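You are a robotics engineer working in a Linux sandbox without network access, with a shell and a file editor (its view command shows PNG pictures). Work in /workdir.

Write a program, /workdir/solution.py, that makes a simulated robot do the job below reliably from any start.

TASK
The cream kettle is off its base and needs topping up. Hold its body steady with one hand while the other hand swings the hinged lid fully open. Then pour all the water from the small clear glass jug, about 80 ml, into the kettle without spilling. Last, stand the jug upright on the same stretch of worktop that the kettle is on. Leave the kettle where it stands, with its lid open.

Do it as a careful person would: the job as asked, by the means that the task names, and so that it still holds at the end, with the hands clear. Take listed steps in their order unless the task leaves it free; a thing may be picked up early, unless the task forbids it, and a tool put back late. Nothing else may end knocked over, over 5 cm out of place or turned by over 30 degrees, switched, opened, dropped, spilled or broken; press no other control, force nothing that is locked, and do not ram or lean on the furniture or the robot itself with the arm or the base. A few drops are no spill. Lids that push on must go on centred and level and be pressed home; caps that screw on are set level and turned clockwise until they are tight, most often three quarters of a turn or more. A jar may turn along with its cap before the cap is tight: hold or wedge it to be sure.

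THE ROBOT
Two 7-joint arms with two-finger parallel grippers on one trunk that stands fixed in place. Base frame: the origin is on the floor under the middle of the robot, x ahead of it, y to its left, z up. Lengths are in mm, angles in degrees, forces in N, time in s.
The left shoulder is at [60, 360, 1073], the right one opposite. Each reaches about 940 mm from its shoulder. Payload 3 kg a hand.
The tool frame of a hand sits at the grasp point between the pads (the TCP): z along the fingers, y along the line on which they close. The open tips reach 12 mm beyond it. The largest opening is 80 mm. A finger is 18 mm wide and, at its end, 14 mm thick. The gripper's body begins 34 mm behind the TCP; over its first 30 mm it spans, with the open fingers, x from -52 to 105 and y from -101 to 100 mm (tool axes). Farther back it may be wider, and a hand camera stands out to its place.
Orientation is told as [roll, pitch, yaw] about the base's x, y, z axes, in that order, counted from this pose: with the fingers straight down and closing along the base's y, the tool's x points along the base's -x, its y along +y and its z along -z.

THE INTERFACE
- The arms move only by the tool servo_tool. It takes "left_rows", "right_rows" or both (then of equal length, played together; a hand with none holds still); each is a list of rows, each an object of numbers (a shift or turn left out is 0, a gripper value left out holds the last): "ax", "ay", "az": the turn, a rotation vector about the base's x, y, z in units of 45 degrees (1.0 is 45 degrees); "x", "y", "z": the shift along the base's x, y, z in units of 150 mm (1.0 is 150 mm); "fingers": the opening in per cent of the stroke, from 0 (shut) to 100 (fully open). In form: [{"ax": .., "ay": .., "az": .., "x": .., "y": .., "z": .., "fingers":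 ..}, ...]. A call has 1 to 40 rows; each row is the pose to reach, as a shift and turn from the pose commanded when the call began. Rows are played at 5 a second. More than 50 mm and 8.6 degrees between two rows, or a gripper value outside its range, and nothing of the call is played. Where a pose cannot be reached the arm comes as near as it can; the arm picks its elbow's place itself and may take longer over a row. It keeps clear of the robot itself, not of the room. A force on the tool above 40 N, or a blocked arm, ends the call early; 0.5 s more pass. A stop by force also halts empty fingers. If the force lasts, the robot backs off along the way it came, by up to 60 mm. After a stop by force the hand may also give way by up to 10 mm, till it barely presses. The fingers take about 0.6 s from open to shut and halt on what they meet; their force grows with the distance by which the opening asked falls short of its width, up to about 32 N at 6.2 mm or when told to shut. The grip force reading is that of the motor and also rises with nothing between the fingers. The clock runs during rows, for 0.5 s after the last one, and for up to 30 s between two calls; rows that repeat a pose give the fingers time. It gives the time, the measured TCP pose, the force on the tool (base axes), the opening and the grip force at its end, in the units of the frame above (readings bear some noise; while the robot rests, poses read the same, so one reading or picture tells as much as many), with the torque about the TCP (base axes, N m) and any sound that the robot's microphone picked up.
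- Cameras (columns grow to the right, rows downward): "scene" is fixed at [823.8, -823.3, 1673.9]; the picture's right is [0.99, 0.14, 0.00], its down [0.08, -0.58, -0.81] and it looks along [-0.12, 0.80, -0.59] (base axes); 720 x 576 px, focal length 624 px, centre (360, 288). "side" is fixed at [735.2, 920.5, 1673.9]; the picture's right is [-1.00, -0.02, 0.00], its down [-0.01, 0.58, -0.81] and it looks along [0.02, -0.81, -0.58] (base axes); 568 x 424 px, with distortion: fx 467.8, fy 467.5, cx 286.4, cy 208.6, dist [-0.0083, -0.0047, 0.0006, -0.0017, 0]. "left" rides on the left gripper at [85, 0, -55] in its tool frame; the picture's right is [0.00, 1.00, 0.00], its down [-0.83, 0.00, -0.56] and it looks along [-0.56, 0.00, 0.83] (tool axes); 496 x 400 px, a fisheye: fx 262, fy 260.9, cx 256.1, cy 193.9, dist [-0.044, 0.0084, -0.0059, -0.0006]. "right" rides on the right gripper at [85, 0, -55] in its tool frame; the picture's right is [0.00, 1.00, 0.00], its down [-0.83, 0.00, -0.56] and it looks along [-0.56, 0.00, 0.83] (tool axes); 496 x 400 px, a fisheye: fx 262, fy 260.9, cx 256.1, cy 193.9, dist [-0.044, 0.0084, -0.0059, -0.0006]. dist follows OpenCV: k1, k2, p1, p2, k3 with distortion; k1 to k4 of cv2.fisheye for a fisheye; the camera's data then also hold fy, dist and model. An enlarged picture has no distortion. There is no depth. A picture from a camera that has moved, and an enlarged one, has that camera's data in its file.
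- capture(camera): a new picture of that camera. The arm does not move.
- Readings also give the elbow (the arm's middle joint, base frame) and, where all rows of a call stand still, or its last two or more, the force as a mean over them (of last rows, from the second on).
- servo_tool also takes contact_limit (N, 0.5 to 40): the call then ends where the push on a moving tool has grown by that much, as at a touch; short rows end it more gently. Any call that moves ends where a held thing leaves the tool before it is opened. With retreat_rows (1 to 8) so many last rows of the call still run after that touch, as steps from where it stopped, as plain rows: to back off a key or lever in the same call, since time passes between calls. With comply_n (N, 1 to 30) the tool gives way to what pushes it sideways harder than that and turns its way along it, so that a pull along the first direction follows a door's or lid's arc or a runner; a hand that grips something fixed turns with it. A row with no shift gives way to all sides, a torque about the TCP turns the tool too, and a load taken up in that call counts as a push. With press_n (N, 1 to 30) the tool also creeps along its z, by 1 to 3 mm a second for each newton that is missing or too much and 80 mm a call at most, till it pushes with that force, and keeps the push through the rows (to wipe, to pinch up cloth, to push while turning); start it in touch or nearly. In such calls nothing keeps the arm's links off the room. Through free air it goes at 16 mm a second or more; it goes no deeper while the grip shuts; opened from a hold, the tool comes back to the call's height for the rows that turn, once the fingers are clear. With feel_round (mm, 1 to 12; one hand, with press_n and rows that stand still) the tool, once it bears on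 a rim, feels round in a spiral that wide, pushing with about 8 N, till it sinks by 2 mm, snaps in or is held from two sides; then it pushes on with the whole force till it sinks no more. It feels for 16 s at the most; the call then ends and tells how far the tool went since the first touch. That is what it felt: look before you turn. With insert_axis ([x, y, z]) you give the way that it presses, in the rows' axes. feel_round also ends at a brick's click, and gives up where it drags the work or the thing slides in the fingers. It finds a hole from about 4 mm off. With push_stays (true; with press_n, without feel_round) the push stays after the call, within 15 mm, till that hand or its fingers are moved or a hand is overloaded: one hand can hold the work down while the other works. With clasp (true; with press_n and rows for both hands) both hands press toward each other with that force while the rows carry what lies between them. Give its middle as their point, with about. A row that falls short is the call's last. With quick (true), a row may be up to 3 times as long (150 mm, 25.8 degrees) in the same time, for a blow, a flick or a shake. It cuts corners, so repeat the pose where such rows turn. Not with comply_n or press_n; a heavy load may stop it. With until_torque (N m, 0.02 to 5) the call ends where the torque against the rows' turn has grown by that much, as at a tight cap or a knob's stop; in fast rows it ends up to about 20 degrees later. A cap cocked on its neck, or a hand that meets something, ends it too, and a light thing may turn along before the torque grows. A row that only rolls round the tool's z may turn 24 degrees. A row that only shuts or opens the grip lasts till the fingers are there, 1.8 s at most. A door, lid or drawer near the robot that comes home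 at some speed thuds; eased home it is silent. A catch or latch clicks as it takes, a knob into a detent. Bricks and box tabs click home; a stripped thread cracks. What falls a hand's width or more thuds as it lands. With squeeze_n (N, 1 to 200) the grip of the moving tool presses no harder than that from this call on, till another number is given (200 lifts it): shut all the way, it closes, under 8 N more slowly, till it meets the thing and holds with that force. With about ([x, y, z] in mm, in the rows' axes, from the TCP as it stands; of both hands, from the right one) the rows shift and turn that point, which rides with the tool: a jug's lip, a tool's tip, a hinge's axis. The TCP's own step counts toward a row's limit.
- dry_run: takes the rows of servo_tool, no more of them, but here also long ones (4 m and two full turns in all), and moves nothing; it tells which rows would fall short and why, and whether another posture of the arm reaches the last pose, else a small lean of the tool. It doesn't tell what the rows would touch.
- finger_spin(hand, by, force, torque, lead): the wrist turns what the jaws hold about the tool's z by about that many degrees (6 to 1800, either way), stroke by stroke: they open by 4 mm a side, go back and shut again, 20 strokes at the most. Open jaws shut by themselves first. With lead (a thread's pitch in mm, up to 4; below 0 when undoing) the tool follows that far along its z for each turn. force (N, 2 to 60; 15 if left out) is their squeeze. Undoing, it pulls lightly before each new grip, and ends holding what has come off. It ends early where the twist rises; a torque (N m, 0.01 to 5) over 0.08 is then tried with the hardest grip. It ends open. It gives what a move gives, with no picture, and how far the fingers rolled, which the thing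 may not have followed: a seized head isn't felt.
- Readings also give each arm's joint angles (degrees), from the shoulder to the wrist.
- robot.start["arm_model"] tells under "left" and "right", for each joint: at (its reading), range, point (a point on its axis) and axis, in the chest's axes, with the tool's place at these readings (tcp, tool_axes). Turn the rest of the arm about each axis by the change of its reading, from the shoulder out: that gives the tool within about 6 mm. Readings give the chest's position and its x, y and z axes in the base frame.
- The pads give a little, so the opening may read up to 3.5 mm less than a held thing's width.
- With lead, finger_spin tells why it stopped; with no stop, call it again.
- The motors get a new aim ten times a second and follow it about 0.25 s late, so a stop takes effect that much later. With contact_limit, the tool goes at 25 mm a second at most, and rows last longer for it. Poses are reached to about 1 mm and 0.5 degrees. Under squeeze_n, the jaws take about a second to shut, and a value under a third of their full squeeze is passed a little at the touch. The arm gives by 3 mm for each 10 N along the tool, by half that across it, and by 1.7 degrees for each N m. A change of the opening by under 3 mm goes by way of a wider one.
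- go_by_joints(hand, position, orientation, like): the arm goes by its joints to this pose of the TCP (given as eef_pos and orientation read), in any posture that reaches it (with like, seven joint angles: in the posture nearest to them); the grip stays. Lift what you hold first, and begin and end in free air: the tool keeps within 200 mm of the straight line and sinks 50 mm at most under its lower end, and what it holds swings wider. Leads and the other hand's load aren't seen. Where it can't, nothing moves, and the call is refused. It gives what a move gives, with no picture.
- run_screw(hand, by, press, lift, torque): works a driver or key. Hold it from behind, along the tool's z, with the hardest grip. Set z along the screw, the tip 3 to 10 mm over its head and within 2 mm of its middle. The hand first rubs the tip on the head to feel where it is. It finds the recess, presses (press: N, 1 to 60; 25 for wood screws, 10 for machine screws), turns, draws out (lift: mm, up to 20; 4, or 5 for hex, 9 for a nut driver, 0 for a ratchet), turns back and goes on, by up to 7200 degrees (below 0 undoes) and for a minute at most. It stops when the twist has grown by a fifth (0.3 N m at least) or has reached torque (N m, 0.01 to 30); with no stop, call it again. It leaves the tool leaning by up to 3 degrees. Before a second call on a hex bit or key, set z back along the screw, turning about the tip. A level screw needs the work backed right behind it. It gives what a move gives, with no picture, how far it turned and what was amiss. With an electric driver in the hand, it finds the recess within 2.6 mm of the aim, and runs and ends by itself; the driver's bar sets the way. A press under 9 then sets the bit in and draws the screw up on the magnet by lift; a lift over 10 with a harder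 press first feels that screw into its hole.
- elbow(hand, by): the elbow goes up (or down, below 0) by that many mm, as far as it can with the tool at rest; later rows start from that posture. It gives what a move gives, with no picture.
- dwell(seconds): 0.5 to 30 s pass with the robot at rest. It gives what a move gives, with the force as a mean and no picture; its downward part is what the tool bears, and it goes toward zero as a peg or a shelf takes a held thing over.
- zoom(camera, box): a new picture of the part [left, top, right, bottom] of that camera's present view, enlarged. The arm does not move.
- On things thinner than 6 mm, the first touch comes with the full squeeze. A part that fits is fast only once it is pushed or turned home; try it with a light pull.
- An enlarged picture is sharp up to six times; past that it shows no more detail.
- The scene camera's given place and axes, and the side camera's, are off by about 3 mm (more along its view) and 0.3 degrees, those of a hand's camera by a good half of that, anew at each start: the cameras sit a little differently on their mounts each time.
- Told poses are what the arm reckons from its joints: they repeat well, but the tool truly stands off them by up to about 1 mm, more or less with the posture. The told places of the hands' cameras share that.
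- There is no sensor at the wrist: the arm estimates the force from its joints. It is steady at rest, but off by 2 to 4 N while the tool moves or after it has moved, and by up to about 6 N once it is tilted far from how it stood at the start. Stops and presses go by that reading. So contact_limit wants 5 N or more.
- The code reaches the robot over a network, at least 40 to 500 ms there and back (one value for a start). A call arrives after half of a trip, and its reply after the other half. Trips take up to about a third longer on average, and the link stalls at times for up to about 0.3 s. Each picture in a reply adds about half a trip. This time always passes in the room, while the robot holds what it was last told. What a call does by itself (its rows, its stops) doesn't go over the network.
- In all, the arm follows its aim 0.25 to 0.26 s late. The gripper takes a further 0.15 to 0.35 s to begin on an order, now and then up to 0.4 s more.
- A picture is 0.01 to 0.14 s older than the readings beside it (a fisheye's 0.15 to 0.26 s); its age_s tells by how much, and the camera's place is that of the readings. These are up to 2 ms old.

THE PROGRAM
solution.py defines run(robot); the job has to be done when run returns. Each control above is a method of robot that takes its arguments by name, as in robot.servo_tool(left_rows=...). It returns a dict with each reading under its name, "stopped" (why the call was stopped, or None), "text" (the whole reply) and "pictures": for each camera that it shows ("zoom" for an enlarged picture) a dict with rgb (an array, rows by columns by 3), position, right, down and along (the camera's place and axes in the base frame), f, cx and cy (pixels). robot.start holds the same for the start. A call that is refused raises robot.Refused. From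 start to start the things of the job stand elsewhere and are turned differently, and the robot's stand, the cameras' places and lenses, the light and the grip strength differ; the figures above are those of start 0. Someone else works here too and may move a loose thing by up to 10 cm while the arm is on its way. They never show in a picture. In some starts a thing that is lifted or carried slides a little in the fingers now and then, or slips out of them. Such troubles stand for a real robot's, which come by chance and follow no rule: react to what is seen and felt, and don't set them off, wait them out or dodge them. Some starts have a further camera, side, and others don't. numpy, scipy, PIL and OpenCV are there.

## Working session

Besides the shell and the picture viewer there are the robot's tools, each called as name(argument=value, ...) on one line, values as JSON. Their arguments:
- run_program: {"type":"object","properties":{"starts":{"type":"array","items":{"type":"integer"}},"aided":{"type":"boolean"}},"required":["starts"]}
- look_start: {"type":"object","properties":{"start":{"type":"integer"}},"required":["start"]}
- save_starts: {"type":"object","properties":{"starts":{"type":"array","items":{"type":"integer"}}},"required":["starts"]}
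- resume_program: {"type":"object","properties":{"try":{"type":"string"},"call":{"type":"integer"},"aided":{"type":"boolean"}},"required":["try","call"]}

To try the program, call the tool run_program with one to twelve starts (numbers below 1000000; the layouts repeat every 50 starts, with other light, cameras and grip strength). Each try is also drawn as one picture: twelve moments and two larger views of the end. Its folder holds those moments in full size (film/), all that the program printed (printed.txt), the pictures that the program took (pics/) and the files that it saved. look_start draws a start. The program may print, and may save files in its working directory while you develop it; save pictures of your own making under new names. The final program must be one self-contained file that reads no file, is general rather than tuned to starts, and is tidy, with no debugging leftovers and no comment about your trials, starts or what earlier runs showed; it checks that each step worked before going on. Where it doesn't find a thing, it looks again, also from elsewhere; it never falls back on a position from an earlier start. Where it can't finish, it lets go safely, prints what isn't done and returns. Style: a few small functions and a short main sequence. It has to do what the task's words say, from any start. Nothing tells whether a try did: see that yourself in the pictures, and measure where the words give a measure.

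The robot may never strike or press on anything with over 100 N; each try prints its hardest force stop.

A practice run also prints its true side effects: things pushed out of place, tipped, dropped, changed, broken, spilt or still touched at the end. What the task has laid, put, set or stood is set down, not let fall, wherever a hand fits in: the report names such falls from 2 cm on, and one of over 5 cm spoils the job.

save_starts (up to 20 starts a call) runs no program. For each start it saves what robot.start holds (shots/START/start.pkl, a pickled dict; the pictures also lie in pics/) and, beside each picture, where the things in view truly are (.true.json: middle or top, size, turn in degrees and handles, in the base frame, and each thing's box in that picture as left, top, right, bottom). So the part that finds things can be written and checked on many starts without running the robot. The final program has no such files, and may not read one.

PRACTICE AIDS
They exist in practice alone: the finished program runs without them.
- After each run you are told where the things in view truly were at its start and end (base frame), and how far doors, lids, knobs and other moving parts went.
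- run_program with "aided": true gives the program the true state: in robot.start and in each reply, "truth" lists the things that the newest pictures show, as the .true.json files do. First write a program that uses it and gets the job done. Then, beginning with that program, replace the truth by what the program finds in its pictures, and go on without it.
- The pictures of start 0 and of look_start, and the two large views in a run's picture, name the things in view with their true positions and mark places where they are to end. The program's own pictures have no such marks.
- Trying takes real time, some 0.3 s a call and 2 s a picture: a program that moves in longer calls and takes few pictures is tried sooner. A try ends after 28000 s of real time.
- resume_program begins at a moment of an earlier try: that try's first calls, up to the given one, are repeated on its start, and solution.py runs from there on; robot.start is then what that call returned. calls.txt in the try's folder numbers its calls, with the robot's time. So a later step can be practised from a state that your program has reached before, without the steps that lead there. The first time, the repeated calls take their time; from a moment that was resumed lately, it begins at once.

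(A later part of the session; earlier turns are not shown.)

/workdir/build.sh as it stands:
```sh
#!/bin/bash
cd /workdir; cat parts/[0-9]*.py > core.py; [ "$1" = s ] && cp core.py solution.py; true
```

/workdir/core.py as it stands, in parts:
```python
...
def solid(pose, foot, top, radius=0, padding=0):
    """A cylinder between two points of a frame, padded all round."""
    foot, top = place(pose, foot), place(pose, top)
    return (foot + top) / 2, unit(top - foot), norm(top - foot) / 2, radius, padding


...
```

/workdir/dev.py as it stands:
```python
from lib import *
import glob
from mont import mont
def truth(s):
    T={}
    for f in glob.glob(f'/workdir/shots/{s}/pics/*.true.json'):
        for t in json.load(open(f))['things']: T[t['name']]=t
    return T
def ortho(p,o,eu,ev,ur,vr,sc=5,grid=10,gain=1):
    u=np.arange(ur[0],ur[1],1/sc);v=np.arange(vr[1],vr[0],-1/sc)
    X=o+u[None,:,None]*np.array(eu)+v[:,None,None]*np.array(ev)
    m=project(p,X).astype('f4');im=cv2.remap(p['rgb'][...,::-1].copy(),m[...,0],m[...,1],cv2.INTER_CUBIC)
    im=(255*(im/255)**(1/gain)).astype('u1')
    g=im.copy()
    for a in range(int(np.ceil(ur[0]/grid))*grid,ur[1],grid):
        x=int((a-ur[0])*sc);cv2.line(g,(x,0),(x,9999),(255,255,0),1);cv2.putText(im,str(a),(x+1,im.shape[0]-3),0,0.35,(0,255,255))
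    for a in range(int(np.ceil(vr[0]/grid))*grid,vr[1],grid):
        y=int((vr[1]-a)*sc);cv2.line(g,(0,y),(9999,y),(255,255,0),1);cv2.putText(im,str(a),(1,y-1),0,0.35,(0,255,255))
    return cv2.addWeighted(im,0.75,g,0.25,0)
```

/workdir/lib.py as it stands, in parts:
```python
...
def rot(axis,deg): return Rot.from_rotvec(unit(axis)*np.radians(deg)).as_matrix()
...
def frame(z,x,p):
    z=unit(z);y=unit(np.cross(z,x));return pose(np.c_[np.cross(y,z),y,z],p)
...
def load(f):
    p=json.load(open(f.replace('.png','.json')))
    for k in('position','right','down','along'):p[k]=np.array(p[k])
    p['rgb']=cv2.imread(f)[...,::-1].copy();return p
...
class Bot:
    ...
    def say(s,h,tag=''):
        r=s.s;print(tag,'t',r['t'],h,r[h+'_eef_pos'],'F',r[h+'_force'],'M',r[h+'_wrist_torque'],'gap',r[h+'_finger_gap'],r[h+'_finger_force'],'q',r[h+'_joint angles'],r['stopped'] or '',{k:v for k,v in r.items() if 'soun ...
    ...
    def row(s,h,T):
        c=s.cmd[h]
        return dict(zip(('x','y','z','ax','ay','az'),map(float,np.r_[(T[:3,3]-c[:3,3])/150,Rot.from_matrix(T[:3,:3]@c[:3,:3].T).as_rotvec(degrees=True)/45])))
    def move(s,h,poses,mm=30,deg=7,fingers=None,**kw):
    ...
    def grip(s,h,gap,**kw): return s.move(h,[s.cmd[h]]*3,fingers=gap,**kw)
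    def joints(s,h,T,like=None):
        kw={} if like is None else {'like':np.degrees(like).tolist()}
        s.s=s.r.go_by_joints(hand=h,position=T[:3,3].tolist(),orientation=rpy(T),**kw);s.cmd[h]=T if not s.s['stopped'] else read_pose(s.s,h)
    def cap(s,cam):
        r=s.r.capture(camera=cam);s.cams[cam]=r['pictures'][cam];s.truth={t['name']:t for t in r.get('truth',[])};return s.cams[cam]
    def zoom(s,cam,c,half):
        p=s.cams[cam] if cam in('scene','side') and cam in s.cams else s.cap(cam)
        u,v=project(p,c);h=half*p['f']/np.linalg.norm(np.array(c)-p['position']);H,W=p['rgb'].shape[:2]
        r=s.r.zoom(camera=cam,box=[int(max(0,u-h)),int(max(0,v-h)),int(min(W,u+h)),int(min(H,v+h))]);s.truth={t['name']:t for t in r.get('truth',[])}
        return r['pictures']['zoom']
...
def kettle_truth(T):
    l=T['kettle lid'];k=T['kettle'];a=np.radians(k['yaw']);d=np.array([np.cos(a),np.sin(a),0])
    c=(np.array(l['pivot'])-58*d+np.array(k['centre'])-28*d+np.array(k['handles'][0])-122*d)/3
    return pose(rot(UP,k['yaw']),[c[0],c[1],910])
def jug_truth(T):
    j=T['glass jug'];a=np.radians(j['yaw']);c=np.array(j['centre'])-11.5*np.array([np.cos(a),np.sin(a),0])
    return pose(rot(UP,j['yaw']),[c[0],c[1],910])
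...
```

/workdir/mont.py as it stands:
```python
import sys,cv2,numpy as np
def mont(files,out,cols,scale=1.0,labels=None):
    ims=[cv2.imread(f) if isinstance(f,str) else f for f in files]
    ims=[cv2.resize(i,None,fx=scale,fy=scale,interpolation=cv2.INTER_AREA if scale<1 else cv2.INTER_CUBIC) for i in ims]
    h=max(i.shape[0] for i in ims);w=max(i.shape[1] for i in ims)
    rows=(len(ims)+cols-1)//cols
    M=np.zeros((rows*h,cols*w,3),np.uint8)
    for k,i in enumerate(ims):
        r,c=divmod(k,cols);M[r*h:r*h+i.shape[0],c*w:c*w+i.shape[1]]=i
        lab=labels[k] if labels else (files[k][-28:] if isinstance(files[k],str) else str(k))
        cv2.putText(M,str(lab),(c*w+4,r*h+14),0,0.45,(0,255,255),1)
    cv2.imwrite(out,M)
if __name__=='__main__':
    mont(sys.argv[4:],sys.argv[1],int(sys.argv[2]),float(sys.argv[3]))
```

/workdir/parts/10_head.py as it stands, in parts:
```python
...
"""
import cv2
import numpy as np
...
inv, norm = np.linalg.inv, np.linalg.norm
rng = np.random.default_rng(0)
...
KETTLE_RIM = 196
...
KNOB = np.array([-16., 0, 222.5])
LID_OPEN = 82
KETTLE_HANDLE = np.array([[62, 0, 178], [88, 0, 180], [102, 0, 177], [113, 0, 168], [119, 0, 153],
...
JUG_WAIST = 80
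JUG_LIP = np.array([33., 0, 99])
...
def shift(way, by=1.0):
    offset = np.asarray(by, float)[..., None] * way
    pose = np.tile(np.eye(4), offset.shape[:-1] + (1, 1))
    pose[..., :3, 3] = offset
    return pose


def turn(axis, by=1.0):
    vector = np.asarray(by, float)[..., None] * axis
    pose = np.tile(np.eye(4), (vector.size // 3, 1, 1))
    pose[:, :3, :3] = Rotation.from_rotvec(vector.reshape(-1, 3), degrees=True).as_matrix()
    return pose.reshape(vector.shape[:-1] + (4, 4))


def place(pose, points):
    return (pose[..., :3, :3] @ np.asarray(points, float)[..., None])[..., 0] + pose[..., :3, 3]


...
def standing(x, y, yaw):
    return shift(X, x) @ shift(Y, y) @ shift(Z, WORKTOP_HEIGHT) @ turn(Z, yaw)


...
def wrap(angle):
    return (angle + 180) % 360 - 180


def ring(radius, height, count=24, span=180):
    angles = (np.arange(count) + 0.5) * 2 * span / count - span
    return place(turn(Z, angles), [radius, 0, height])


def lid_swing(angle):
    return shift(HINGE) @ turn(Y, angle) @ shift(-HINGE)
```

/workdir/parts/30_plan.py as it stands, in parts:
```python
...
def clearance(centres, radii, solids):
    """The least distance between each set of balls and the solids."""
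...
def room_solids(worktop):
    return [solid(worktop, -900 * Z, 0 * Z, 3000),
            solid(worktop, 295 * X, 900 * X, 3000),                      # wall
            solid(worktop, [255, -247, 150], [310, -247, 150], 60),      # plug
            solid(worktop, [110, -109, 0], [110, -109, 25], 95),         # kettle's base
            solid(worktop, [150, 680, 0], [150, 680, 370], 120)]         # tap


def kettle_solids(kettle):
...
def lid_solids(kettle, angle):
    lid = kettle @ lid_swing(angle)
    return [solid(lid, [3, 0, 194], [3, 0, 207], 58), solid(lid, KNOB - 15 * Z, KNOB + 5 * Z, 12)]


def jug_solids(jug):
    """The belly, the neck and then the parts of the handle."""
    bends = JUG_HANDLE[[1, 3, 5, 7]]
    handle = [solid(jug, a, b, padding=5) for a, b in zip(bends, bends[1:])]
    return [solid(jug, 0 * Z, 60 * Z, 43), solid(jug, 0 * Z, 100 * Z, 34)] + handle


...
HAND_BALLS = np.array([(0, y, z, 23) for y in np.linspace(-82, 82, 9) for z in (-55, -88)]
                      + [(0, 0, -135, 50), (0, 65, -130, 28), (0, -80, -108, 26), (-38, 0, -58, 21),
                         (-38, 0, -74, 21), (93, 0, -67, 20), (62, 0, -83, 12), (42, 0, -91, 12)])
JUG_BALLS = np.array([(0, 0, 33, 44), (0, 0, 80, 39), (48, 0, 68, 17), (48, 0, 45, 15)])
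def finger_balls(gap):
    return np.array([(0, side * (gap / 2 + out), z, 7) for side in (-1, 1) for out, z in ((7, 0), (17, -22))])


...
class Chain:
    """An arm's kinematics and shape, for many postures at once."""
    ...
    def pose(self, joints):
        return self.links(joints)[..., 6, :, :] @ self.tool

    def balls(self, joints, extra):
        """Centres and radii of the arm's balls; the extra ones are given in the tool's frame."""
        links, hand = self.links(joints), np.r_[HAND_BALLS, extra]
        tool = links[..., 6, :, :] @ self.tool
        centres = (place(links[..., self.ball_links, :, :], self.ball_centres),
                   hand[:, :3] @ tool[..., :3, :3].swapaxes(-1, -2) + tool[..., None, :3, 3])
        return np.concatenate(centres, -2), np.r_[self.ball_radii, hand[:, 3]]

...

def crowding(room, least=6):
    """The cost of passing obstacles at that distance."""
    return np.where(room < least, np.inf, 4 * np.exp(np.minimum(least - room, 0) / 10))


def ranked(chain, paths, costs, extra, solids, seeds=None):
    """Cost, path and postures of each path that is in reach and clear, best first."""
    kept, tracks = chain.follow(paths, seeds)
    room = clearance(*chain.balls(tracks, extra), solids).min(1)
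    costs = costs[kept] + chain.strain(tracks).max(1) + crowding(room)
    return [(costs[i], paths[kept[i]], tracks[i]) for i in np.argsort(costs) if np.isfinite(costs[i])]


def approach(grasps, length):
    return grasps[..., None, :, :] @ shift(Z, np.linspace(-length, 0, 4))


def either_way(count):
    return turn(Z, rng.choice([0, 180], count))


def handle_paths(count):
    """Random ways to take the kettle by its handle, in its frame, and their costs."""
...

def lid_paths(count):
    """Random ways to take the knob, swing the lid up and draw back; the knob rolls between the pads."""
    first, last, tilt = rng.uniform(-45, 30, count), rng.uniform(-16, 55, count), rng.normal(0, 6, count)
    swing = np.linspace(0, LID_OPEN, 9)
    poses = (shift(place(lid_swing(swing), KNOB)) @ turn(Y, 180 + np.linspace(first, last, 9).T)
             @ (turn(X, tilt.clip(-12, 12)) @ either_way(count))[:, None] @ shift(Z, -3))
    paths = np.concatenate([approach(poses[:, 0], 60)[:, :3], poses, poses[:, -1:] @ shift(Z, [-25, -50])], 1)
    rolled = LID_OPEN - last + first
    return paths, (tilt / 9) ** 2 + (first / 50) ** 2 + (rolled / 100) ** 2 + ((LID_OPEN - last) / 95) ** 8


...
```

resume_program(try="005_start0", call=7, aided=true)

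```text
start 0: the program ran to its end; ended at 140 s after 44 calls; force stops 0; side effects: kettle is still touched; picture: runs/007_start0/film.png
truly, at the start (base frame, mm): kettle middle [692.0, 60.0, 1008.0], turned -87.0 degrees; kettle lid middle [691.0, 88.0, 1109.0], turned to -0.0 degrees (shut 0.0, open 82.0); glass jug middle [756.0, 386.0, 960.0], turned 95.0 degrees; right sink unit worktop top [838.0, 27.0, 910.0], turned -90.0 degrees
truly, at the end (base frame, mm): kettle middle [692.0, 60.0, 1008.0], turned -87.0 degrees; kettle lid middle [694.0, 38.0, 1166.0], turned to 81.8 degrees (shut 0.0, open 82.0); glass jug middle [756.0, 386.0, 960.0], turned 95.0 degrees; right sink unit worktop top [838.0, 27.0, 910.0], turned -90.0 degrees; kettle switch middle [597.0, 30.0, 932.0], turned to 0.0 degrees (shut 0.0, open 14.0); sink unit cupboard drawer middle [775.0, -29.0, 778.0], slid to 0.0 (shut 0.0, open 475.0); kettle base middle [948.0, -82.0, 921.0], turned -90.0 degrees; lid middle [1008.0, 265.0, 1017.0], turned -90.0 degrees; tea tin middle [1008.0, 265.0, 966.0], turned -90.0 degrees; kettle base cord middle [1100.0, -180.0, 939.0]
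truly, parts that move: kettle lid turns from 0 (shut) to 82 (open) degrees: -0 at the start, -0 to 81.9 on the way, 81.8 at the end; kettle switch turns from 0 (shut) to 14 (open) degrees: -0 at the start, -0 to -0 on the way, 0 at the end; sink unit cupboard drawer slides from 0 (shut) to 475 (open) mm: 0 at the start, 0 to 0 on the way, 0 at the end
    50 lid 50.9 [692.0, 59.0, 1008.0] -87.0 [3.3, 1.1, 2.7]
['heard: click']
    let go lid -0.0 [692.0, 59.0, 1008.0] -87.0 [0.7, -0.8, 0.7]
    57 lid 57.8 [692.0, 59.0, 1008.0] -87.0 [3.3, 2.1, 2.7]
['heard: click']
    let go lid -0.0 [692.0, 59.0, 1008.0] -87.0 [0.2, -0.1, 0.8]
    63 lid 63.5 [692.0, 59.0, 1008.0] -87.0 [3.8, 2.4, 3.8]
['heard: click']
    let go lid -0.0 [692.0, 60.0, 1008.0] -87.0 [1.4, 0.0, 0.8]
    69 lid 69.5 [692.0, 59.0, 1008.0] -87.0 [1.9, 1.5, 4.5]
['heard: click']
    let go lid -0.0 [692.0, 60.0, 1008.0] -87.0 [-0.7, 0.6, 0.9]
    74 lid 75.3 [692.0, 59.0, 1008.0] -87.0 [2.7, 0.5, 4.0]
[]
    let go lid 75.5 [692.0, 60.0, 1008.0] -87.0 [0.7, -0.5, 1.6]
    78 lid 77.8 [692.0, 60.0, 1008.0] -87.0 [0.1, -0.7, 1.8]
[]
    let go lid 81.9 [692.0, 60.0, 1008.0] -87.0 [0.7, -0.5, 2.0]
    later lid 81.8 [692.0, 60.0, 1008.0] -87.0 [0.6, -0.2, 3.0]
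```

```bash
cd /workdir; cat > solution.py <<'E'
import sys; sys.path.insert(0,'/workdir')
from dev import *
def run(robot):
    b=Bot(robot);T={t['name']:t for t in robot.start['truth']}
    K=kettle_truth(T);h='left'
    def snap():
        b.cap('side');k=b.truth['kettle'];K2=kettle_truth(b.truth)
        return (np.linalg.inv(K)@K2)[:2,3].round().tolist(),k['centre'][2]-1008,k['yaw'],k['tilt'],'F',(K[:3,:3].T@b.s['left_force']).round().tolist(),b.s['left_finger_gap']
    back=pose(p=[0,0,-40])
    def hold(g,x,y,z): return K@frame(rot([0,1,0],180-g)@UP,[0,-1,0],[x,y,z])
    b.joints(h,pose(p=[0,0,60])@hold(62,-78,0,192)@back);b.say(h)
    for i,a in enumerate([(62,-78,0,192),(62,-82,0,194),(62,-74,0,190),(62,-78,4,192),(62,-78,0,195),(62,-78,0,189),(72,-78,0,192),(52,-78,0,192)]):
        H=hold(*a);b.move(h,[H@back,H],mm=20,fingers=36);print(a,'at',snap());b.grip(h,0);print('  shut',snap())
        if i==0:b.zoom('side',H[:3,3],70);b.zoom('left',H[:3,3],45)
        for d in([-5,0,0],[0,0,5],[0,0,0]):
            b.move(h,pose(p=K[:3,:3]@d)@H);print('  ',d,snap())
        b.grip(h,36);b.move(h,H@back);print('  free',snap());K=kettle_truth(b.truth)
    H=hold(62,-78,0,192);b.move(h,[H@back,H],mm=20,fingers=36);b.grip(h,0)
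    G=lambda l:K@frame(rot([0,1,0],180+l)@UP,[1,0,0],[-16,0,222.5])@pose(p=[0,0,-3])
    b.joints('right',G(40)@pose(p=[0,0,-100]));b.say('right')
    for l in(40,35,30,25,20,15):
        print(l,robot.dry_run(right_rows=[b.row('right',G(l)@back),b.row('right',G(l))])['text'])
E
```

```text
(no output)
```

run_program(starts=[8], aided=true)

```text
start 8: the program ran to its end; ended at 115 s after 117 calls; force stops 0; side effects: none; picture: runs/008_start8/film.png
truly, at the start (base frame, mm): kettle middle [599.0, -196.0, 1008.0], turned -44.0 degrees; kettle lid middle [580.0, -176.0, 1109.0], turned to -0.0 degrees (shut 0.0, open 82.0); glass jug middle [537.0, 62.0, 960.0], turned 110.0 degrees; right sink unit worktop top [788.0, -22.0, 910.0], turned -90.0 degrees
truly, at the end (base frame, mm): kettle middle [584.0, -185.0, 1008.0], turned -43.0 degrees; kettle lid middle [564.0, -166.0, 1109.0], turned to -0.0 degrees (shut 0.0, open 82.0); glass jug middle [537.0, 62.0, 960.0], turned 110.0 degrees; right sink unit worktop top [788.0, -22.0, 910.0], turned -90.0 degrees; kettle switch middle [536.0, -272.0, 932.0], turned to 0.0 degrees (shut 0.0, open 14.0); sink unit cupboard drawer middle [725.0, -79.0, 778.0], slid to 0.0 (shut 0.0, open 475.0); kettle base middle [898.0, -132.0, 921.0], turned -90.0 degrees
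truly, parts that move: kettle lid turns from 0 (shut) to 82 (open) degrees: -0 at the start, -0 to -0 on the way, -0 at the end; kettle switch turns from 0 (shut) to 14 (open) degrees: -0 at the start, -0 to -0 on the way, 0 at the end; sink unit cupboard drawer slides from 0 (shut) to 475 (open) mm: 0 at the start, 0 to 0 on the way, 0 at the end
0, -0.0], 0.0, -45.0, 0, 'F', [-2.0, -1.0, 8.0], 11.5)
  free ([-2.0, -1.0], 0.0, -45.0, 0, 'F', [3.0, 2.0, 0.0], 36.0)
(62, -78, 4, 192) at ([0.0, 0.0], 0.0, -45.0, 0, 'F', [1.0, 2.0, 1.0], 36.0)
  shut ([-1.0, 1.0], 0.0, -45.0, 0, 'F', [3.0, 2.0, 4.0], 8.1)
   [-5, 0, 0] ([-5.0, 1.0], 0.0, -44.0, 0, 'F', [5.0, 1.0, 4.0], 7.8)
   [0, 0, 5] ([-2.0, 2.0], 1.0, -43.0, 1, 'F', [1.0, -1.0, -1.0], 7.4)
   [0, 0, 0] ([-3.0, 1.0], 0.0, -43.0, 1, 'F', [-2.0, -1.0, 5.0], 7.4)
  free ([-4.0, 0.0], 0.0, -43.0, 0, 'F', [1.0, 1.0, -0.0], 36.3)
(62, -78, 0, 195) at ([0.0, 0.0], 0.0, -43.0, 0, 'F', [1.0, 1.0, 1.0], 36.3)
  shut ([0.0, 0.0], 0.0, -43.0, 0, 'F', [1.0, 2.0, 0.0], 7.4)
   [-5, 0, 0] ([-5.0, -0.0], 0.0, -43.0, 0, 'F', [3.0, 3.0, 1.0], 7.4)
   [0, 0, 5] ([-2.0, -0.0], 1.0, -43.0, 2, 'F', [2.0, 2.0, -5.0], 7.1)
   [0, 0, 0] ([-2.0, 0.0], 1.0, -43.0, 1, 'F', [0.0, 1.0, 1.0], 7.1)
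  free ([-4.0, -0.0], 0.0, -43.0, 0, 'F', [3.0, 2.0, 1.0], 36.3)
(62, -78, 0, 189) at ([0.0, 0.0], 0.0, -43.0, 0, 'F', [1.0, 2.0, 1.0], 36.3)
  shut ([-1.0, 1.0], 0.0, -43.0, 0, 'F', [6.0, 2.0, 8.0], 7.4)
   [-5, 0, 0] ([-5.0, -0.0], 0.0, -43.0, 0, 'F', [6.0, 1.0, 7.0], 7.4)
   [0, 0, 5] ([-2.0, -0.0], 0.0, -43.0, 0, 'F', [-2.0, 1.0, 1.0], 7.4)
   [0, 0, 0] ([-3.0, 0.0], 0.0, -43.0, 0, 'F', [-4.0, 2.0, 9.0], 7.4)
  free ([-3.0, -0.0], 0.0, -43.0, 0, 'F', [3.0, 1.0, 1.0], 36.3)
(72, -78, 0, 192) at ([-0.0, 0.0], 0.0, -43.0, 0, 'F', [2.0, -0.0, 2.0], 36.3)
  shut ([-0.0, 0.0], 0.0, -43.0, 0, 'F', [2.0, -0.0, 2.0], 0.0)
   [-5, 0, 0] ([-0.0, 0.0], 0.0, -43.0, 0, 'F', [2.0, 0.0, 2.0], 0.0)
   [0, 0, 5] ([-0.0, 0.0], 0.0, -43.0, 0, 'F', [1.0, -1.0, 2.0], 0.0)
   [0, 0, 0] ([-0.0, 0.0], 0.0, -43.0, 0, 'F', [1.0, 1.0, 3.0], 0.0)
  free ([-0.0, 0.0], 0.0, -43.0, 0, 'F', [4.0, 0.0, -0.0], 36.0)
(52, -78, 0, 192) at ([-0.0, 0.0], 0.0, -43.0, 0, 'F', [2.0, -0.0, 1.0], 36.0)
  shut ([-0.0, 0.0], 0.0, -43.0, 0, 'F', [2.0, -0.0, 1.0], 0.0)
   [-5, 0, 0] ([-0.0, 0.0], 0.0, -43.0, 0, 'F', [4.0, 0.0, -0.0], 0.0)
   [0, 0, 5] ([-0.0, 0.0], 0.0, -43.0, 0, 'F', [2.0, -1.0, -1.0], 0.0)
   [0, 0, 0] ([-0.0, 0.0], 0.0, -43.0, 0, 'F', [3.0, -0.0, 1.0], 0.0)
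  free ([-0.0, 0.0], 0.0, -43.0, 0, 'F', [3.0, 1.0, 0.0], 36.0)
 t 113.5 right [600.4, -200.4, 1211.3] F [-0.4, -0.4, 0.0] M [0.04, -0.15, 0.06] gap 80.0 0.2 q [-27.4, 21.4, 41.3, 77.7, 20.1, 108.1, -119.7]  
40 every row is in reach
35 every row is in reach
30 every row is in reach
25 every row is in reach
20 every row is in reach
15 every row is in reach
```

```bash
cd /workdir; d=$(ls -d runs/*_start8|tail -1); head -26 $d/printed.txt;  python3 mont.py v/m1.png 3 0.8 $(ls $d/pics/*zoom*.png) $d/film/11*
```

```text
 t 3.9 left [496.5, -98.1, 1180.7] F [1.9, -2.2, 2.0] M [-0.13, -0.21, 0.01] gap 80.0 0.0 q [45.6, -1.7, 9.1, 130.4, 43.1, -14.0, 53.2]  
(62, -78, 0, 192) at ([0.0, -0.0], 0.0, -44.0, 0, 'F', [2.0, 1.0, 1.0], 35.6)
  shut ([-1.0, 1.0], 0.0, -45.0, 0, 'F', [3.0, 0.0, 5.0], 7.4)
   [-5, 0, 0] ([-5.0, -1.0], 0.0, -45.0, 0, 'F', [7.0, 3.0, 5.0], 7.4)
   [0, 0, 5] ([-2.0, -1.0], 1.0, -46.0, 1, 'F', [1.0, 3.0, 0.0], 7.4)
   [0, 0, 0] ([-2.0, -2.0], 0.0, -46.0, 0, 'F', [1.0, 3.0, 4.0], 7.4)
  free ([-2.0, -2.0], 0.0, -46.0, 0, 'F', [3.0, -0.0, -0.0], 36.3)
(62, -82, 0, 194) at ([0.0, 0.0], 0.0, -46.0, 0, 'F', [1.0, 2.0, 1.0], 36.3)
  shut ([-1.0, -0.0], 0.0, -46.0, 0, 'F', [3.0, 2.0, 3.0], 7.4)
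   [-5, 0, 0] ([-6.0, -1.0], 0.0, -45.0, 0, 'F', [6.0, 1.0, 4.0], 7.4)
   [0, 0, 5] ([-3.0, -0.0], 1.0, -45.0, 1, 'F', [-0.0, 2.0, -3.0], 7.4)
   [0, 0, 0] ([-4.0, -1.0], 0.0, -45.0, 1, 'F', [-2.0, 1.0, 2.0], 7.1)
  free ([-4.0, -1.0], 0.0, -45.0, 0, 'F', [4.0, 0.0, 0.0], 36.3)
(62, -74, 0, 190) at ([0.0, 0.0], 0.0, -45.0, 0, 'F', [-0.0, -0.0, 0.0], 36.3)
  shut ([-1.0, -0.0], 0.0, -45.0, 0, 'F', [3.0, 1.0, 6.0], 11.5)
   [-5, 0, 0] ([-5.0, -0.0], 0.0, -45.0, 0, 'F', [5.0, 1.0, 5.0], 11.5)
   [0, 0, 5] ([-2.0, -0.0], 1.0, -45.0, 1, 'F', [-1.0, -0.0, 3.0], 11.2)
   [0, 0, 0] ([-2.0, -0.0], 0.0, -45.0, 0, 'F', [-2.0, -1.0, 8.0], 11.5)
  free ([-2.0, -1.0], 0.0, -45.0, 0, 'F', [3.0, 2.0, 0.0], 36.0)
(62, -78, 4, 192) at ([0.0, 0.0], 0.0, -45.0, 0, 'F', [1.0, 2.0, 1.0], 36.0)
  shut ([-1.0, 1.0], 0.0, -45.0, 0, 'F', [3.0, 2.0, 4.0], 8.1)
   [-5, 0, 0] ([-5.0, 1.0], 0.0, -44.0, 0, 'F', [5.0, 1.0, 4.0], 7.8)
   [0, 0, 5] ([-2.0, 2.0], 1.0, -43.0, 1, 'F', [1.0, -1.0, -1.0], 7.4)
   [0, 0, 0] ([-3.0, 1.0], 0.0, -43.0, 1, 'F', [-2.0, -1.0, 5.0], 7.4)
  free ([-4.0, 0.0], 0.0, -43.0, 0, 'F', [1.0, 1.0, -0.0], 36.3)
(62, -78, 0, 195) at ([0.0, 0.0], 0.0, -43.0, 0, 'F', [1.0, 1.0, 1.0], 36.3)
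```

View /workdir/v/m1.png

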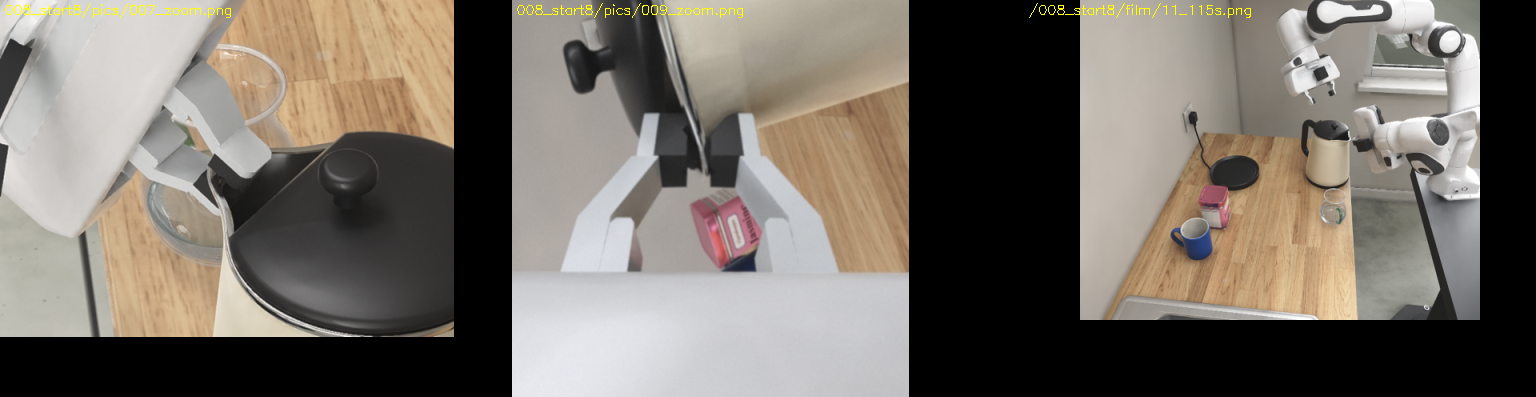

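```bash
cd /workdir; sed -n 87,92p runs/008_start8/calls.txt; cat > solution.py <<'E'
def run(robot):
    print(robot.start['text']); print(list(robot.start))
    r=robot.servo_tool(left_rows=[{'z':0.0}]); print(r['left_eef_pos'],r['left_orientation'])
E
```

```text
87 86.3 s servo_tool
88 86.6 s capture
89 87.7 s servo_tool
90 88.0 s capture
91 89.1 s servo_tool
92 89.4 s capture
```

resume_program(try="008_start8", call=89)

```text
start 8: the program ran to its end; ended at 89 s after 1 calls; force stops 0; side effects: none; picture: runs/009_start8/film.png
truly, at the start (base frame, mm): kettle middle [599.0, -196.0, 1008.0], turned -44.0 degrees; kettle lid middle [580.0, -176.0, 1109.0], turned to -0.0 degrees (shut 0.0, open 82.0); glass jug middle [537.0, 62.0, 960.0], turned 110.0 degrees; right sink unit worktop top [788.0, -22.0, 910.0], turned -90.0 degrees
truly, at the end (base frame, mm): kettle middle [584.0, -185.0, 1008.0], turned -43.0 degrees; kettle lid middle [564.0, -166.0, 1109.0], turned to -0.0 degrees (shut 0.0, open 82.0); glass jug middle [537.0, 62.0, 960.0], turned 110.0 degrees; right sink unit worktop top [788.0, -22.0, 910.0], turned -90.0 degrees; kettle switch middle [536.0, -272.0, 932.0], turned to 0.0 degrees (shut 0.0, open 14.0); sink unit cupboard drawer middle [725.0, -79.0, 778.0], slid to 0.0 (shut 0.0, open 475.0)
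truly, parts that move: kettle lid turns from 0 (shut) to 82 (open) degrees: -0 at the start, -0 to -0 on the way, -0 at the end; kettle switch turns from 0 (shut) to 14 (open) degrees: -0 at the start, -0 to -0 on the way, 0 at the end; sink unit cupboard drawer slides from 0 (shut) to 475 (open) mm: 0 at the start, 0 to 0 on the way, 0 at the end
t: 87.7
left_eef_pos: [480.9, -88.0, 1121.4]
left_orientation: [-67.3, 0.0, 47.2]
left_force: [-0.1, -0.9, 1.9]
left_wrist_torque: [-0.14, -0.26, 0.02]
left_finger_gap: 0.0
left_finger_force: 27.0
left_joint angles: [39.6, 3.5, 11.9, 140.6, 15.7, -32.2, 79.3]
left_elbow: [126.0, 283.1, 1384.1]
right_eef_pos: [477.5, -341.0, 1410.5]
right_orientation: [0.0, 0.0, 0.0]
right_force: [-0.2, -0.2, -0.2]
right_wrist_torque: [0.03, -0.05, -0.2]
right_finger_gap: 80.0
right_finger_force: 0.0
right_joint angles: [2.7, -14.1, -0.1, 82.6, 0.0, 111.5, 2.6]
right_elbow: [63.0, -360.0, 1400.0]
left joints allow a turn about the tool's z of: [290.0, -40.0]
chest position: [0.1, 0.0, 1073.0]
chest axes: [[1.0, 0.0, 0.0], [0.0, 1.0, 0.0], [0.0, 0.0, 1.0]]
['stopped', 'text', 't', 'left_eef_pos', 'left_orientation', 'left_force', 'left_wrist_torque', 'left_finger_gap', 'left_finger_force', 'left_joint angles', 'left_elbow', 'right_eef_pos', 'right_orientation', 'right_force', 'right_wrist_torque', 'right_finger_gap', 'right_finger_force', 'right_joint angles', 'right_elbow', "left joints allow a turn about the tool's z of", 'chest position', 'chest axes', 'pictures', 'arm_model']
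[480.8, -88.1, 1121.4] [-67.4, 0.0, 47.2]
```

```bash
cd /workdir; python3 - <<'E'
import re
s=open('parts/30_plan.py').read()
i=s.index('def lid_paths')
s=s[:i]+'''def spout_paths(count):
    """Random ways to pinch the kettle's wall at the spout, one finger inside and one under it."""
    lean, aside = rng.uniform(58, 68, count), rng.uniform(-8, 8, count)
    grasps = shift(SPOUT) @ turn(Z, aside) @ turn(Y, 180 - lean) @ turn(Z, 90) @ either_way(count)
    return approach(grasps, 60), 2 + ((lean - 62) / 8) ** 2 + (aside / 10) ** 2


def lid_paths(count):
    """Random ways to take the knob, swing the lid up and draw back; the knob rolls between the pads."""
    first, last = rng.uniform(-45, 40, count), rng.uniform(-5, 70, count)
    poses = (shift(place(lid_swing(np.linspace(0, LID_OPEN, 9)), KNOB))
             @ turn(Y, 180 + np.linspace(first, last, 9).T) @ either_way(count)[:, None] @ shift(Z, -3))
    paths = np.concatenate([approach(poses[:, 0], 60)[:, :3], poses, poses[:, -1:] @ shift(Z, [-25, -50])], 1)
    rolled = LID_OPEN - last + first
    return paths, (first / 50) ** 2 + (rolled / 100) ** 2 + ((LID_OPEN - last) / 90) ** 8


def arm_solids(chain, joints, gap=80):
    return [(centre, Z, 0, 0, radius) for centre, radius in zip(*chain.balls(joints, finger_balls(gap)))]


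def lid_plans(holder, opener, kettle, solids, count):
    """Pairs of a hold on the kettle and a swing of the lid that keep clear of each other."""
    solids = solids + kettle_solids(kettle) + lid_solids(kettle, 0)
    paths, costs = lid_paths(count)
    swings = ranked(opener, kettle @ paths, costs, finger_balls(PART_GAP), solids)
    swings = swings[:30] + swings[30::max(1, len(swings) // 50)]
    if not swings:
        return []
    solids = solids + lid_solids(kettle, LID_OPEN)
    paths, costs = handle_paths(3 * count)
    holds = ranked(holder, kettle @ paths, costs, finger_balls(PART_GAP), solids)[:60]
    paths, costs = spout_paths(count // 2)
    holds += ranked(holder, kettle @ paths, costs, np.empty((0, 4)), solids)[:30]
    centres, radii = opener.balls(np.array([swing.joints for swing in swings]), finger_balls(PART_GAP))
    plans = []
    for hold in holds:
        room = clearance(centres, radii, arm_solids(holder, hold.joints[-1], 24)).min(1)
        costs = hold.cost + np.array([swing.cost for swing in swings]) + crowding(room, 18)
        plans.append((costs.min(), hold, swings[costs.argmin()]))
    return [plan for plan in plans if np.isfinite(plan[0])]


def waist_paths(count):
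    """Random ways to take the jug by its waist, in its frame, with the palm just short of the rim."""
    pitch = rng.uniform(0, 65, count)
    short = np.maximum(34 * np.cos(np.radians(pitch)) + 20 * np.sin(np.radians(pitch)) - 34, 2.5)
    grasps = (shift(Z, JUG_WAIST) @ turn(Z, rng.uniform(-180, 180, count)) @ turn(Y, 90 + pitch)
              @ either_way(count) @ shift(Z, -short))
    return np.concatenate([approach(grasps, 90), shift(Z, [30, 60]) @ grasps[:, None]], 1), np.zeros(count)


def pour_paths(kettle, grasps):
    """For each grasp, a random way to tip the jug over its far rim into the kettle."""
    count = len(grasps)
    aside, toward = rng.uniform(-35, 35, count), rng.uniform(-180, 180, count)
    height, back = rng.uniform(25, 85, count), rng.uniform(8, 24, count)
    lip = np.degrees(np.arctan2(grasps[:, 1, 2], grasps[:, 0, 2])) + aside
    heights = KETTLE_RIM + height[:, None] + (135 - height[:, None]) * np.cos(np.radians(TILTS * 9 / 8)).clip(0)
    paths = (kettle @ (shift(X, -6) @ turn(Z, toward) @ shift(X, -back))[:, None] @ shift(Z, heights)
             @ turn(Y, TILTS) @ (shift(-JUG_LIP) @ turn(Z, -lip) @ grasps)[:, None])
    over_handle = np.exp(-(wrap(lip) / 35) ** 2)
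    return paths, (height / 40) ** 2 + (aside / 35) ** 2 + ((back - 16) / 16) ** 2 + over_handle


def pour_plans(chain, kettle, grasps, seeds, solids):
    """Ways to pour with these grasps, each with the number of its grasp, best first."""
    paths, costs = pour_paths(kettle, grasps)
    near = kettle_solids(kettle) + lid_solids(kettle, LID_OPEN)
    room = np.minimum(clearance(place(paths[:, :, None], HAND_BALLS[:, :3]), HAND_BALLS[:, 3], near),
                      clearance(place((paths @ inv(grasps)[:, None])[:, :, None], JUG_BALLS[:, :3]),
                                JUG_BALLS[:, 3], near)).min(1)
    costs = costs + crowding(room, 10)
    best = np.argsort(costs)[:min(np.isfinite(costs).sum(), len(costs) // 3)]
    ways = ranked(chain, paths[best], costs[best], finger_balls(60), solids + near, seeds[best])
    return [(best[way.number], way) for way in ways]


def jug_plans(chain, jug, kettle, solids, count):
    """Ways to pick the jug up that also allow a pour, with their costs."""
    paths, costs = waist_paths(count)
    around = solids + kettle_solids(kettle) + lid_solids(kettle, LID_OPEN) + jug_solids(jug)[2:]
    picks = ranked(chain, jug @ paths, costs, finger_balls(72), around)
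    if not picks:
        return []
    picks = [picks[i] for i in (len(picks) * rng.random(5 * count) ** 1.5).astype(int)]
    grasps = inv(jug) @ np.array([pick.path[3] for pick in picks])
    seeds = np.array([pick.joints[-1] for pick in picks])
    pours = pour_plans(chain, kettle, grasps, seeds + rng.normal(0, 12, seeds.shape), solids)
    return [(picks[i].cost + pour.cost + (abs(pour.joints[0] - seeds[i]).max() / 90) ** 2, picks[i], pour)
            for i, pour in pours]


'''
s=s.replace('''    return [(costs[i], paths[kept[i]], tracks[i]) for i in np.argsort(costs) if np.isfinite(costs[i])]''','''    return [Way(costs[i], kept[i], paths[kept[i]], tracks[i]) for i in np.argsort(costs) if np.isfinite(costs[i])]''')
s=s.replace('''def crowding(''','''Way = namedtuple("Way", "cost number path joints")
PART_GAP = 56
TILTS = np.arange(0, 131, 10)


def crowding(''')
open('parts/30_plan.py','w').write(s)
s=open('parts/10_head.py').read()
s=s.replace('import cv2','from collections import namedtuple\n\nimport cv2').replace('LID_OPEN = 82','SPOUT = np.array([-78., 0, 193.5])\nLID_OPEN = 82')
open('parts/10_head.py','w').write(s)
E
./build.sh; cat > feas.py <<'E'
from core import *
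import dev,pickle,time,sys
def Wt(s):
    t=dev.truth(s)['right sink unit worktop'];return standing(*t['top'][:2],t['yaw']+90)
def desc(p,J,K):
    g=inv(J)@p[1].path[3];j=inv(K)@p[2].path[9]@inv(g)
    lip=place(j,ring(33,99,360));lip=lip[lip[:,2].argmin()]
    return f'{p[0]:.1f}={p[1].cost:.1f}+{p[2].cost:.1f} a{np.degrees(np.arcsin(-g[2,2])):.0f} az{np.degrees(np.arctan2(g[1,2],g[0,2])):.0f} cam{"+-"[int(g[2,0]<0)]} h{lip[2]-196:.0f} to{np.degrees(np.arctan2(j[1,2],j[0,2])):.0f}'
if __name__=='__main__':
  for s in range(30):
    st=pickle.load(open(f'shots/{s}/start.pkl','rb'));T=dev.truth(s);K=dev.kettle_truth(T);J=dev.jug_truth(T)
    C={h:Chain(st,h) for h in('left','right')};t=time.time();out=''
    for a,b in(('left','right'),('right','left')):
        P=sorted(lid_plans(C[a],C[b],K,room_solids(Wt(s))+jug_solids(J),500),key=lambda p:p[0])
        out+=f' |{a[0]}'+(f' {P[0][0]:.1f}{"S" if (inv(K)@P[0][1].path[-1])[0,3]<0 else "H"}' if P else '')
    t1=time.time()
    for a in C:
        P=sorted(jug_plans(C[a],J,K,room_solids(Wt(s)),1000),key=lambda p:p[0])
        out+=f' |{a[0]} {len(P)} '+(desc(P[0],J,K) if P else '')
    print(s,out,round(t1-t),round(time.time()-t1))
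E
OMP_NUM_THREADS=1 python3 feas.py
```

```text
0  |l 6.4H |r |l 0  |r 0  3 2
1  |l 8.2S |r |l 1 14.7=3.6+10.9 a33 az158 cam- h80 to-70 |r 9 13.1=4.0+8.5 a5 az-62 cam+ h63 to-45 2 3
2  |l 5.9H |r 9.4S |l 1 12.3=1.2+10.1 a9 az43 cam+ h83 to55 |r 5 13.2=1.5+11.1 a12 az29 cam+ h80 to-50 3 3
3  |l 5.2H |r 5.9H |l 0  |r 1 20.5=5.2+12.3 a29 az66 cam- h78 to59 6 3
4  |l 5.2H |r 5.1H |l 0  |r 0  6 3
5  |l 8.6S |r |l 0  |r 10 11.4=1.6+9.5 a1 az-1 cam+ h84 to-46 2 2
6  |l 4.8H |r 5.8H |l 0  |r 0  6 3
7  |l 4.9H |r 7.2S |l 0  |r 0  5 2
8  |l 8.6S |r |l 0  |r 0  2 3
9  |l 5.5H |r |l 0  |r 0  4 3
10  |l 9.9S |r |l 1 13.3=2.5+10.4 a5 az-42 cam+ h56 to49 |r 1 14.0=2.6+11.1 a5 az-35 cam+ h80 to-38 1 2
11  |l 7.8S |r |l 1 15.6=3.7+11.8 a8 az63 cam+ h81 to-71 |r 0  2 3
12  |l 4.9H |r 5.6H |l 0  |r 0  5 3
13  |l 5.1H |r 5.8H |l 0  |r 0  6 3
14  |l 7.4S |r |l 2 15.8=1.3+12.2 a25 az51 cam+ h55 to-72 |r 1 17.8=3.8+13.7 a14 az-48 cam+ h79 to-10 2 3
15  |l 6.6H |r |l 0  |r 0  1 2
16  |l 7.3S |r |l 0  |r 3 13.3=3.3+9.3 a2 az35 cam+ h77 to34 2 3
17  |l 5.2H |r 5.2H |l 0  |r 0  6 2
18  |l 5.0H |r 5.3H |l 0  |r 0  5 3
19  |l 6.3H |r 4.8H |l 7 11.1=0.9+10.0 a7 az-23 cam+ h73 to-48 |r 0  5 2
20  |l 5.6H |r 4.9H |l 1 12.6=2.9+9.4 a2 az-59 cam+ h81 to-13 |r 0  6 1
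21  |l 5.2H |r 8.3H |l 0  |r 2 21.0=6.7+13.5 a3 az49 cam+ h75 to-65 4 2
22  |l 5.1H |r 5.0H |l 0  |r 0  6 1
23  |l 8.1S |r |l 0  |r 1 17.9=5.2+12.0 a32 az-131 cam- h82 to-58 2 2
24  |l 5.6H |r 7.3S |l 0  |r 0  3 2
25  |l 8.0S |r |l 0  |r 0  2 3
26  |l 4.9H |r 6.1H |l 0  |r 0  5 2
27  |l 6.2H |r |l 0  |r 0  3 3
28  |l 5.1H |r |l 0  |r 0  3 2
29  |l 11.6S |r |l 0  |r 1 15.9=1.1+13.6 a47 az-23 cam- h84 to71 1 2
```

```bash
cd /workdir; cat > geo.py <<'E'
from core import *
zs=np.array([3,8,20,33,40,50,60,70,74,80,90,95,100]);rs=np.array([30,36,41,42.5,42,39.5,35.5,31,29.7,29.2,30.3,31.8,33.5])-2.3
g=np.stack(np.meshgrid(np.arange(-42,42,1.),np.arange(-42,42,1.),np.arange(3.5,100,1.)),-1).reshape(-1,3)
g=g[np.hypot(g[:,0],g[:,1])<np.interp(g[:,2],zs,rs)]
print('vol at 22.5',(g[:,2]<22.5).sum()/1e3)
o=[]
for t in range(70,126,5):
    s,c=np.sin(np.radians(t)),np.cos(np.radians(t));h=-g[:,0]*s+g[:,2]*c
    o.append((t,round((h<-rs[-1]*s+100*c).sum()/1e3),round(((h<(-rs*s+zs*c)[5:].max())&((g[:,2]<80)|(t<90))).sum()/1e3)))
print(o)
K=np.eye(4)
def box(x,y,z): return np.stack(np.meshgrid(*[np.linspace(a,b,int((b-a)/18)+2) for a,b in(x,y,z)]),-1).reshape(-1,3)
H=np.r_[box((-19,19),(-101,101),(-110,-35)),box((-52,-29),(-16,16),(-82,-46))]
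H=np.r_[np.c_[H,0*H[:,0]],[(93,0,-67,19),(0,0,-135,48),(0,0,-190,52),(0,0,-245,52)]]
lid=lid_swing(82)
near=kettle_solids(K)+[solid(lid,[8,y,195],[8,y,206],52) for y in(-8,8)]
T=np.array([80,90,100,110,120]);hs=np.arange(10,131,10);tw=np.arange(-180,180,20)
def best(G,aside):
    lip=np.degrees(np.arctan2(G[1,2],G[0,2]))+aside;res=[]
    for c in(0,-15):
        P=(shift(X,c)@turn(Z,tw)@shift(X,-15))[:,None,None]@shift(Z,196+hs)[:,None]@turn(Y,T)@shift(-JUG_LIP)@turn(Z,-lip)
        room=np.minimum(clearance(place((P@G)[...,None,:,:],H[:,:3]),H[:,3],near),clearance(place(P[...,None,:,:],JUG_BALLS[:,:3]),JUG_BALLS[:,3],near))
        need=np.where(room<10,hs[None,:,None]+10,10).max(1).max(1);res.append(need)
    return f'{res[0].min()}/{res[1].min()}({(res[1]<=60).sum()})'
for name in('neck','handle'):
  for a in(0,20,40,60,85):
    out=f'{name} a{a}'
    for flip in(0,180):
        G=(shift(Z,80) if name=='neck' else shift(np.array([54,0,72.])))@turn(Z,180)@turn(Y,90+a)@turn(Z,flip)@shift(Z,-3)
        out+=(' | camdown ' if flip==0 else ' | camup ')+' '.join(best(G,s) for s in(0,30,60,90))
    print(out)
E
OMP_NUM_THREADS=1 python3 geo.py
```

```text
vol at 22.5 73.787
[(70, 104, 104), (75, 74, 77), (80, 49, 55), (85, 27, 36), (90, 10, 24), (95, 1, 12), (100, 0, 5), (105, 0, 2), (110, 0, 0), (115, 0, 0), (120, 0, 2), (125, 0, 3)]
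neck a0 | camdown 60/60(9) 50/30(4) 30/30(5) 90/90(0) | camup 40/50(9) 40/30(6) 30/30(4) 90/90(0)
neck a20 | camdown 80/70(0) 80/40(3) 40/30(3) 90/90(0) | camup 60/70(0) 60/40(2) 70/40(2) 90/90(0)
neck a40 | camdown 90/80(0) 90/50(2) 80/50(2) 100/100(0) | camup 90/80(0) 90/50(1) 90/70(0) 110/100(0)
neck a60 | camdown 100/90(0) 90/70(0) 100/80(0) 120/120(0) | camup 100/90(0) 110/80(0) 120/80(0) 120/120(0)
neck a85 | camdown 120/110(0) 120/80(0) 120/110(0) 120/120(0) | camup 120/110(0) 130/120(0) 130/130(0) 120/120(0)
handle a0 | camdown 30/30(9) 30/30(9) 30/30(9) 30/30(7) | camup 30/30(9) 30/30(9) 30/30(9) 30/30(7)
handle a20 | camdown 30/30(9) 30/30(9) 30/30(9) 30/30(5) | camup 30/30(9) 30/30(9) 30/30(9) 30/30(4)
handle a40 | camdown 50/30(9) 40/30(5) 30/30(4) 80/30(2) | camup 50/30(4) 50/30(3) 40/30(3) 80/40(1)
handle a60 | camdown 80/40(4) 70/30(3) 30/30(3) 90/80(0) | camup 90/40(2) 90/40(1) 90/40(2) 100/90(0)
handle a85 | camdown 90/60(2) 90/30(2) 80/30(2) 120/120(0) | camup 90/60(2) 80/60(1) 120/70(0) 120/120(0)
```

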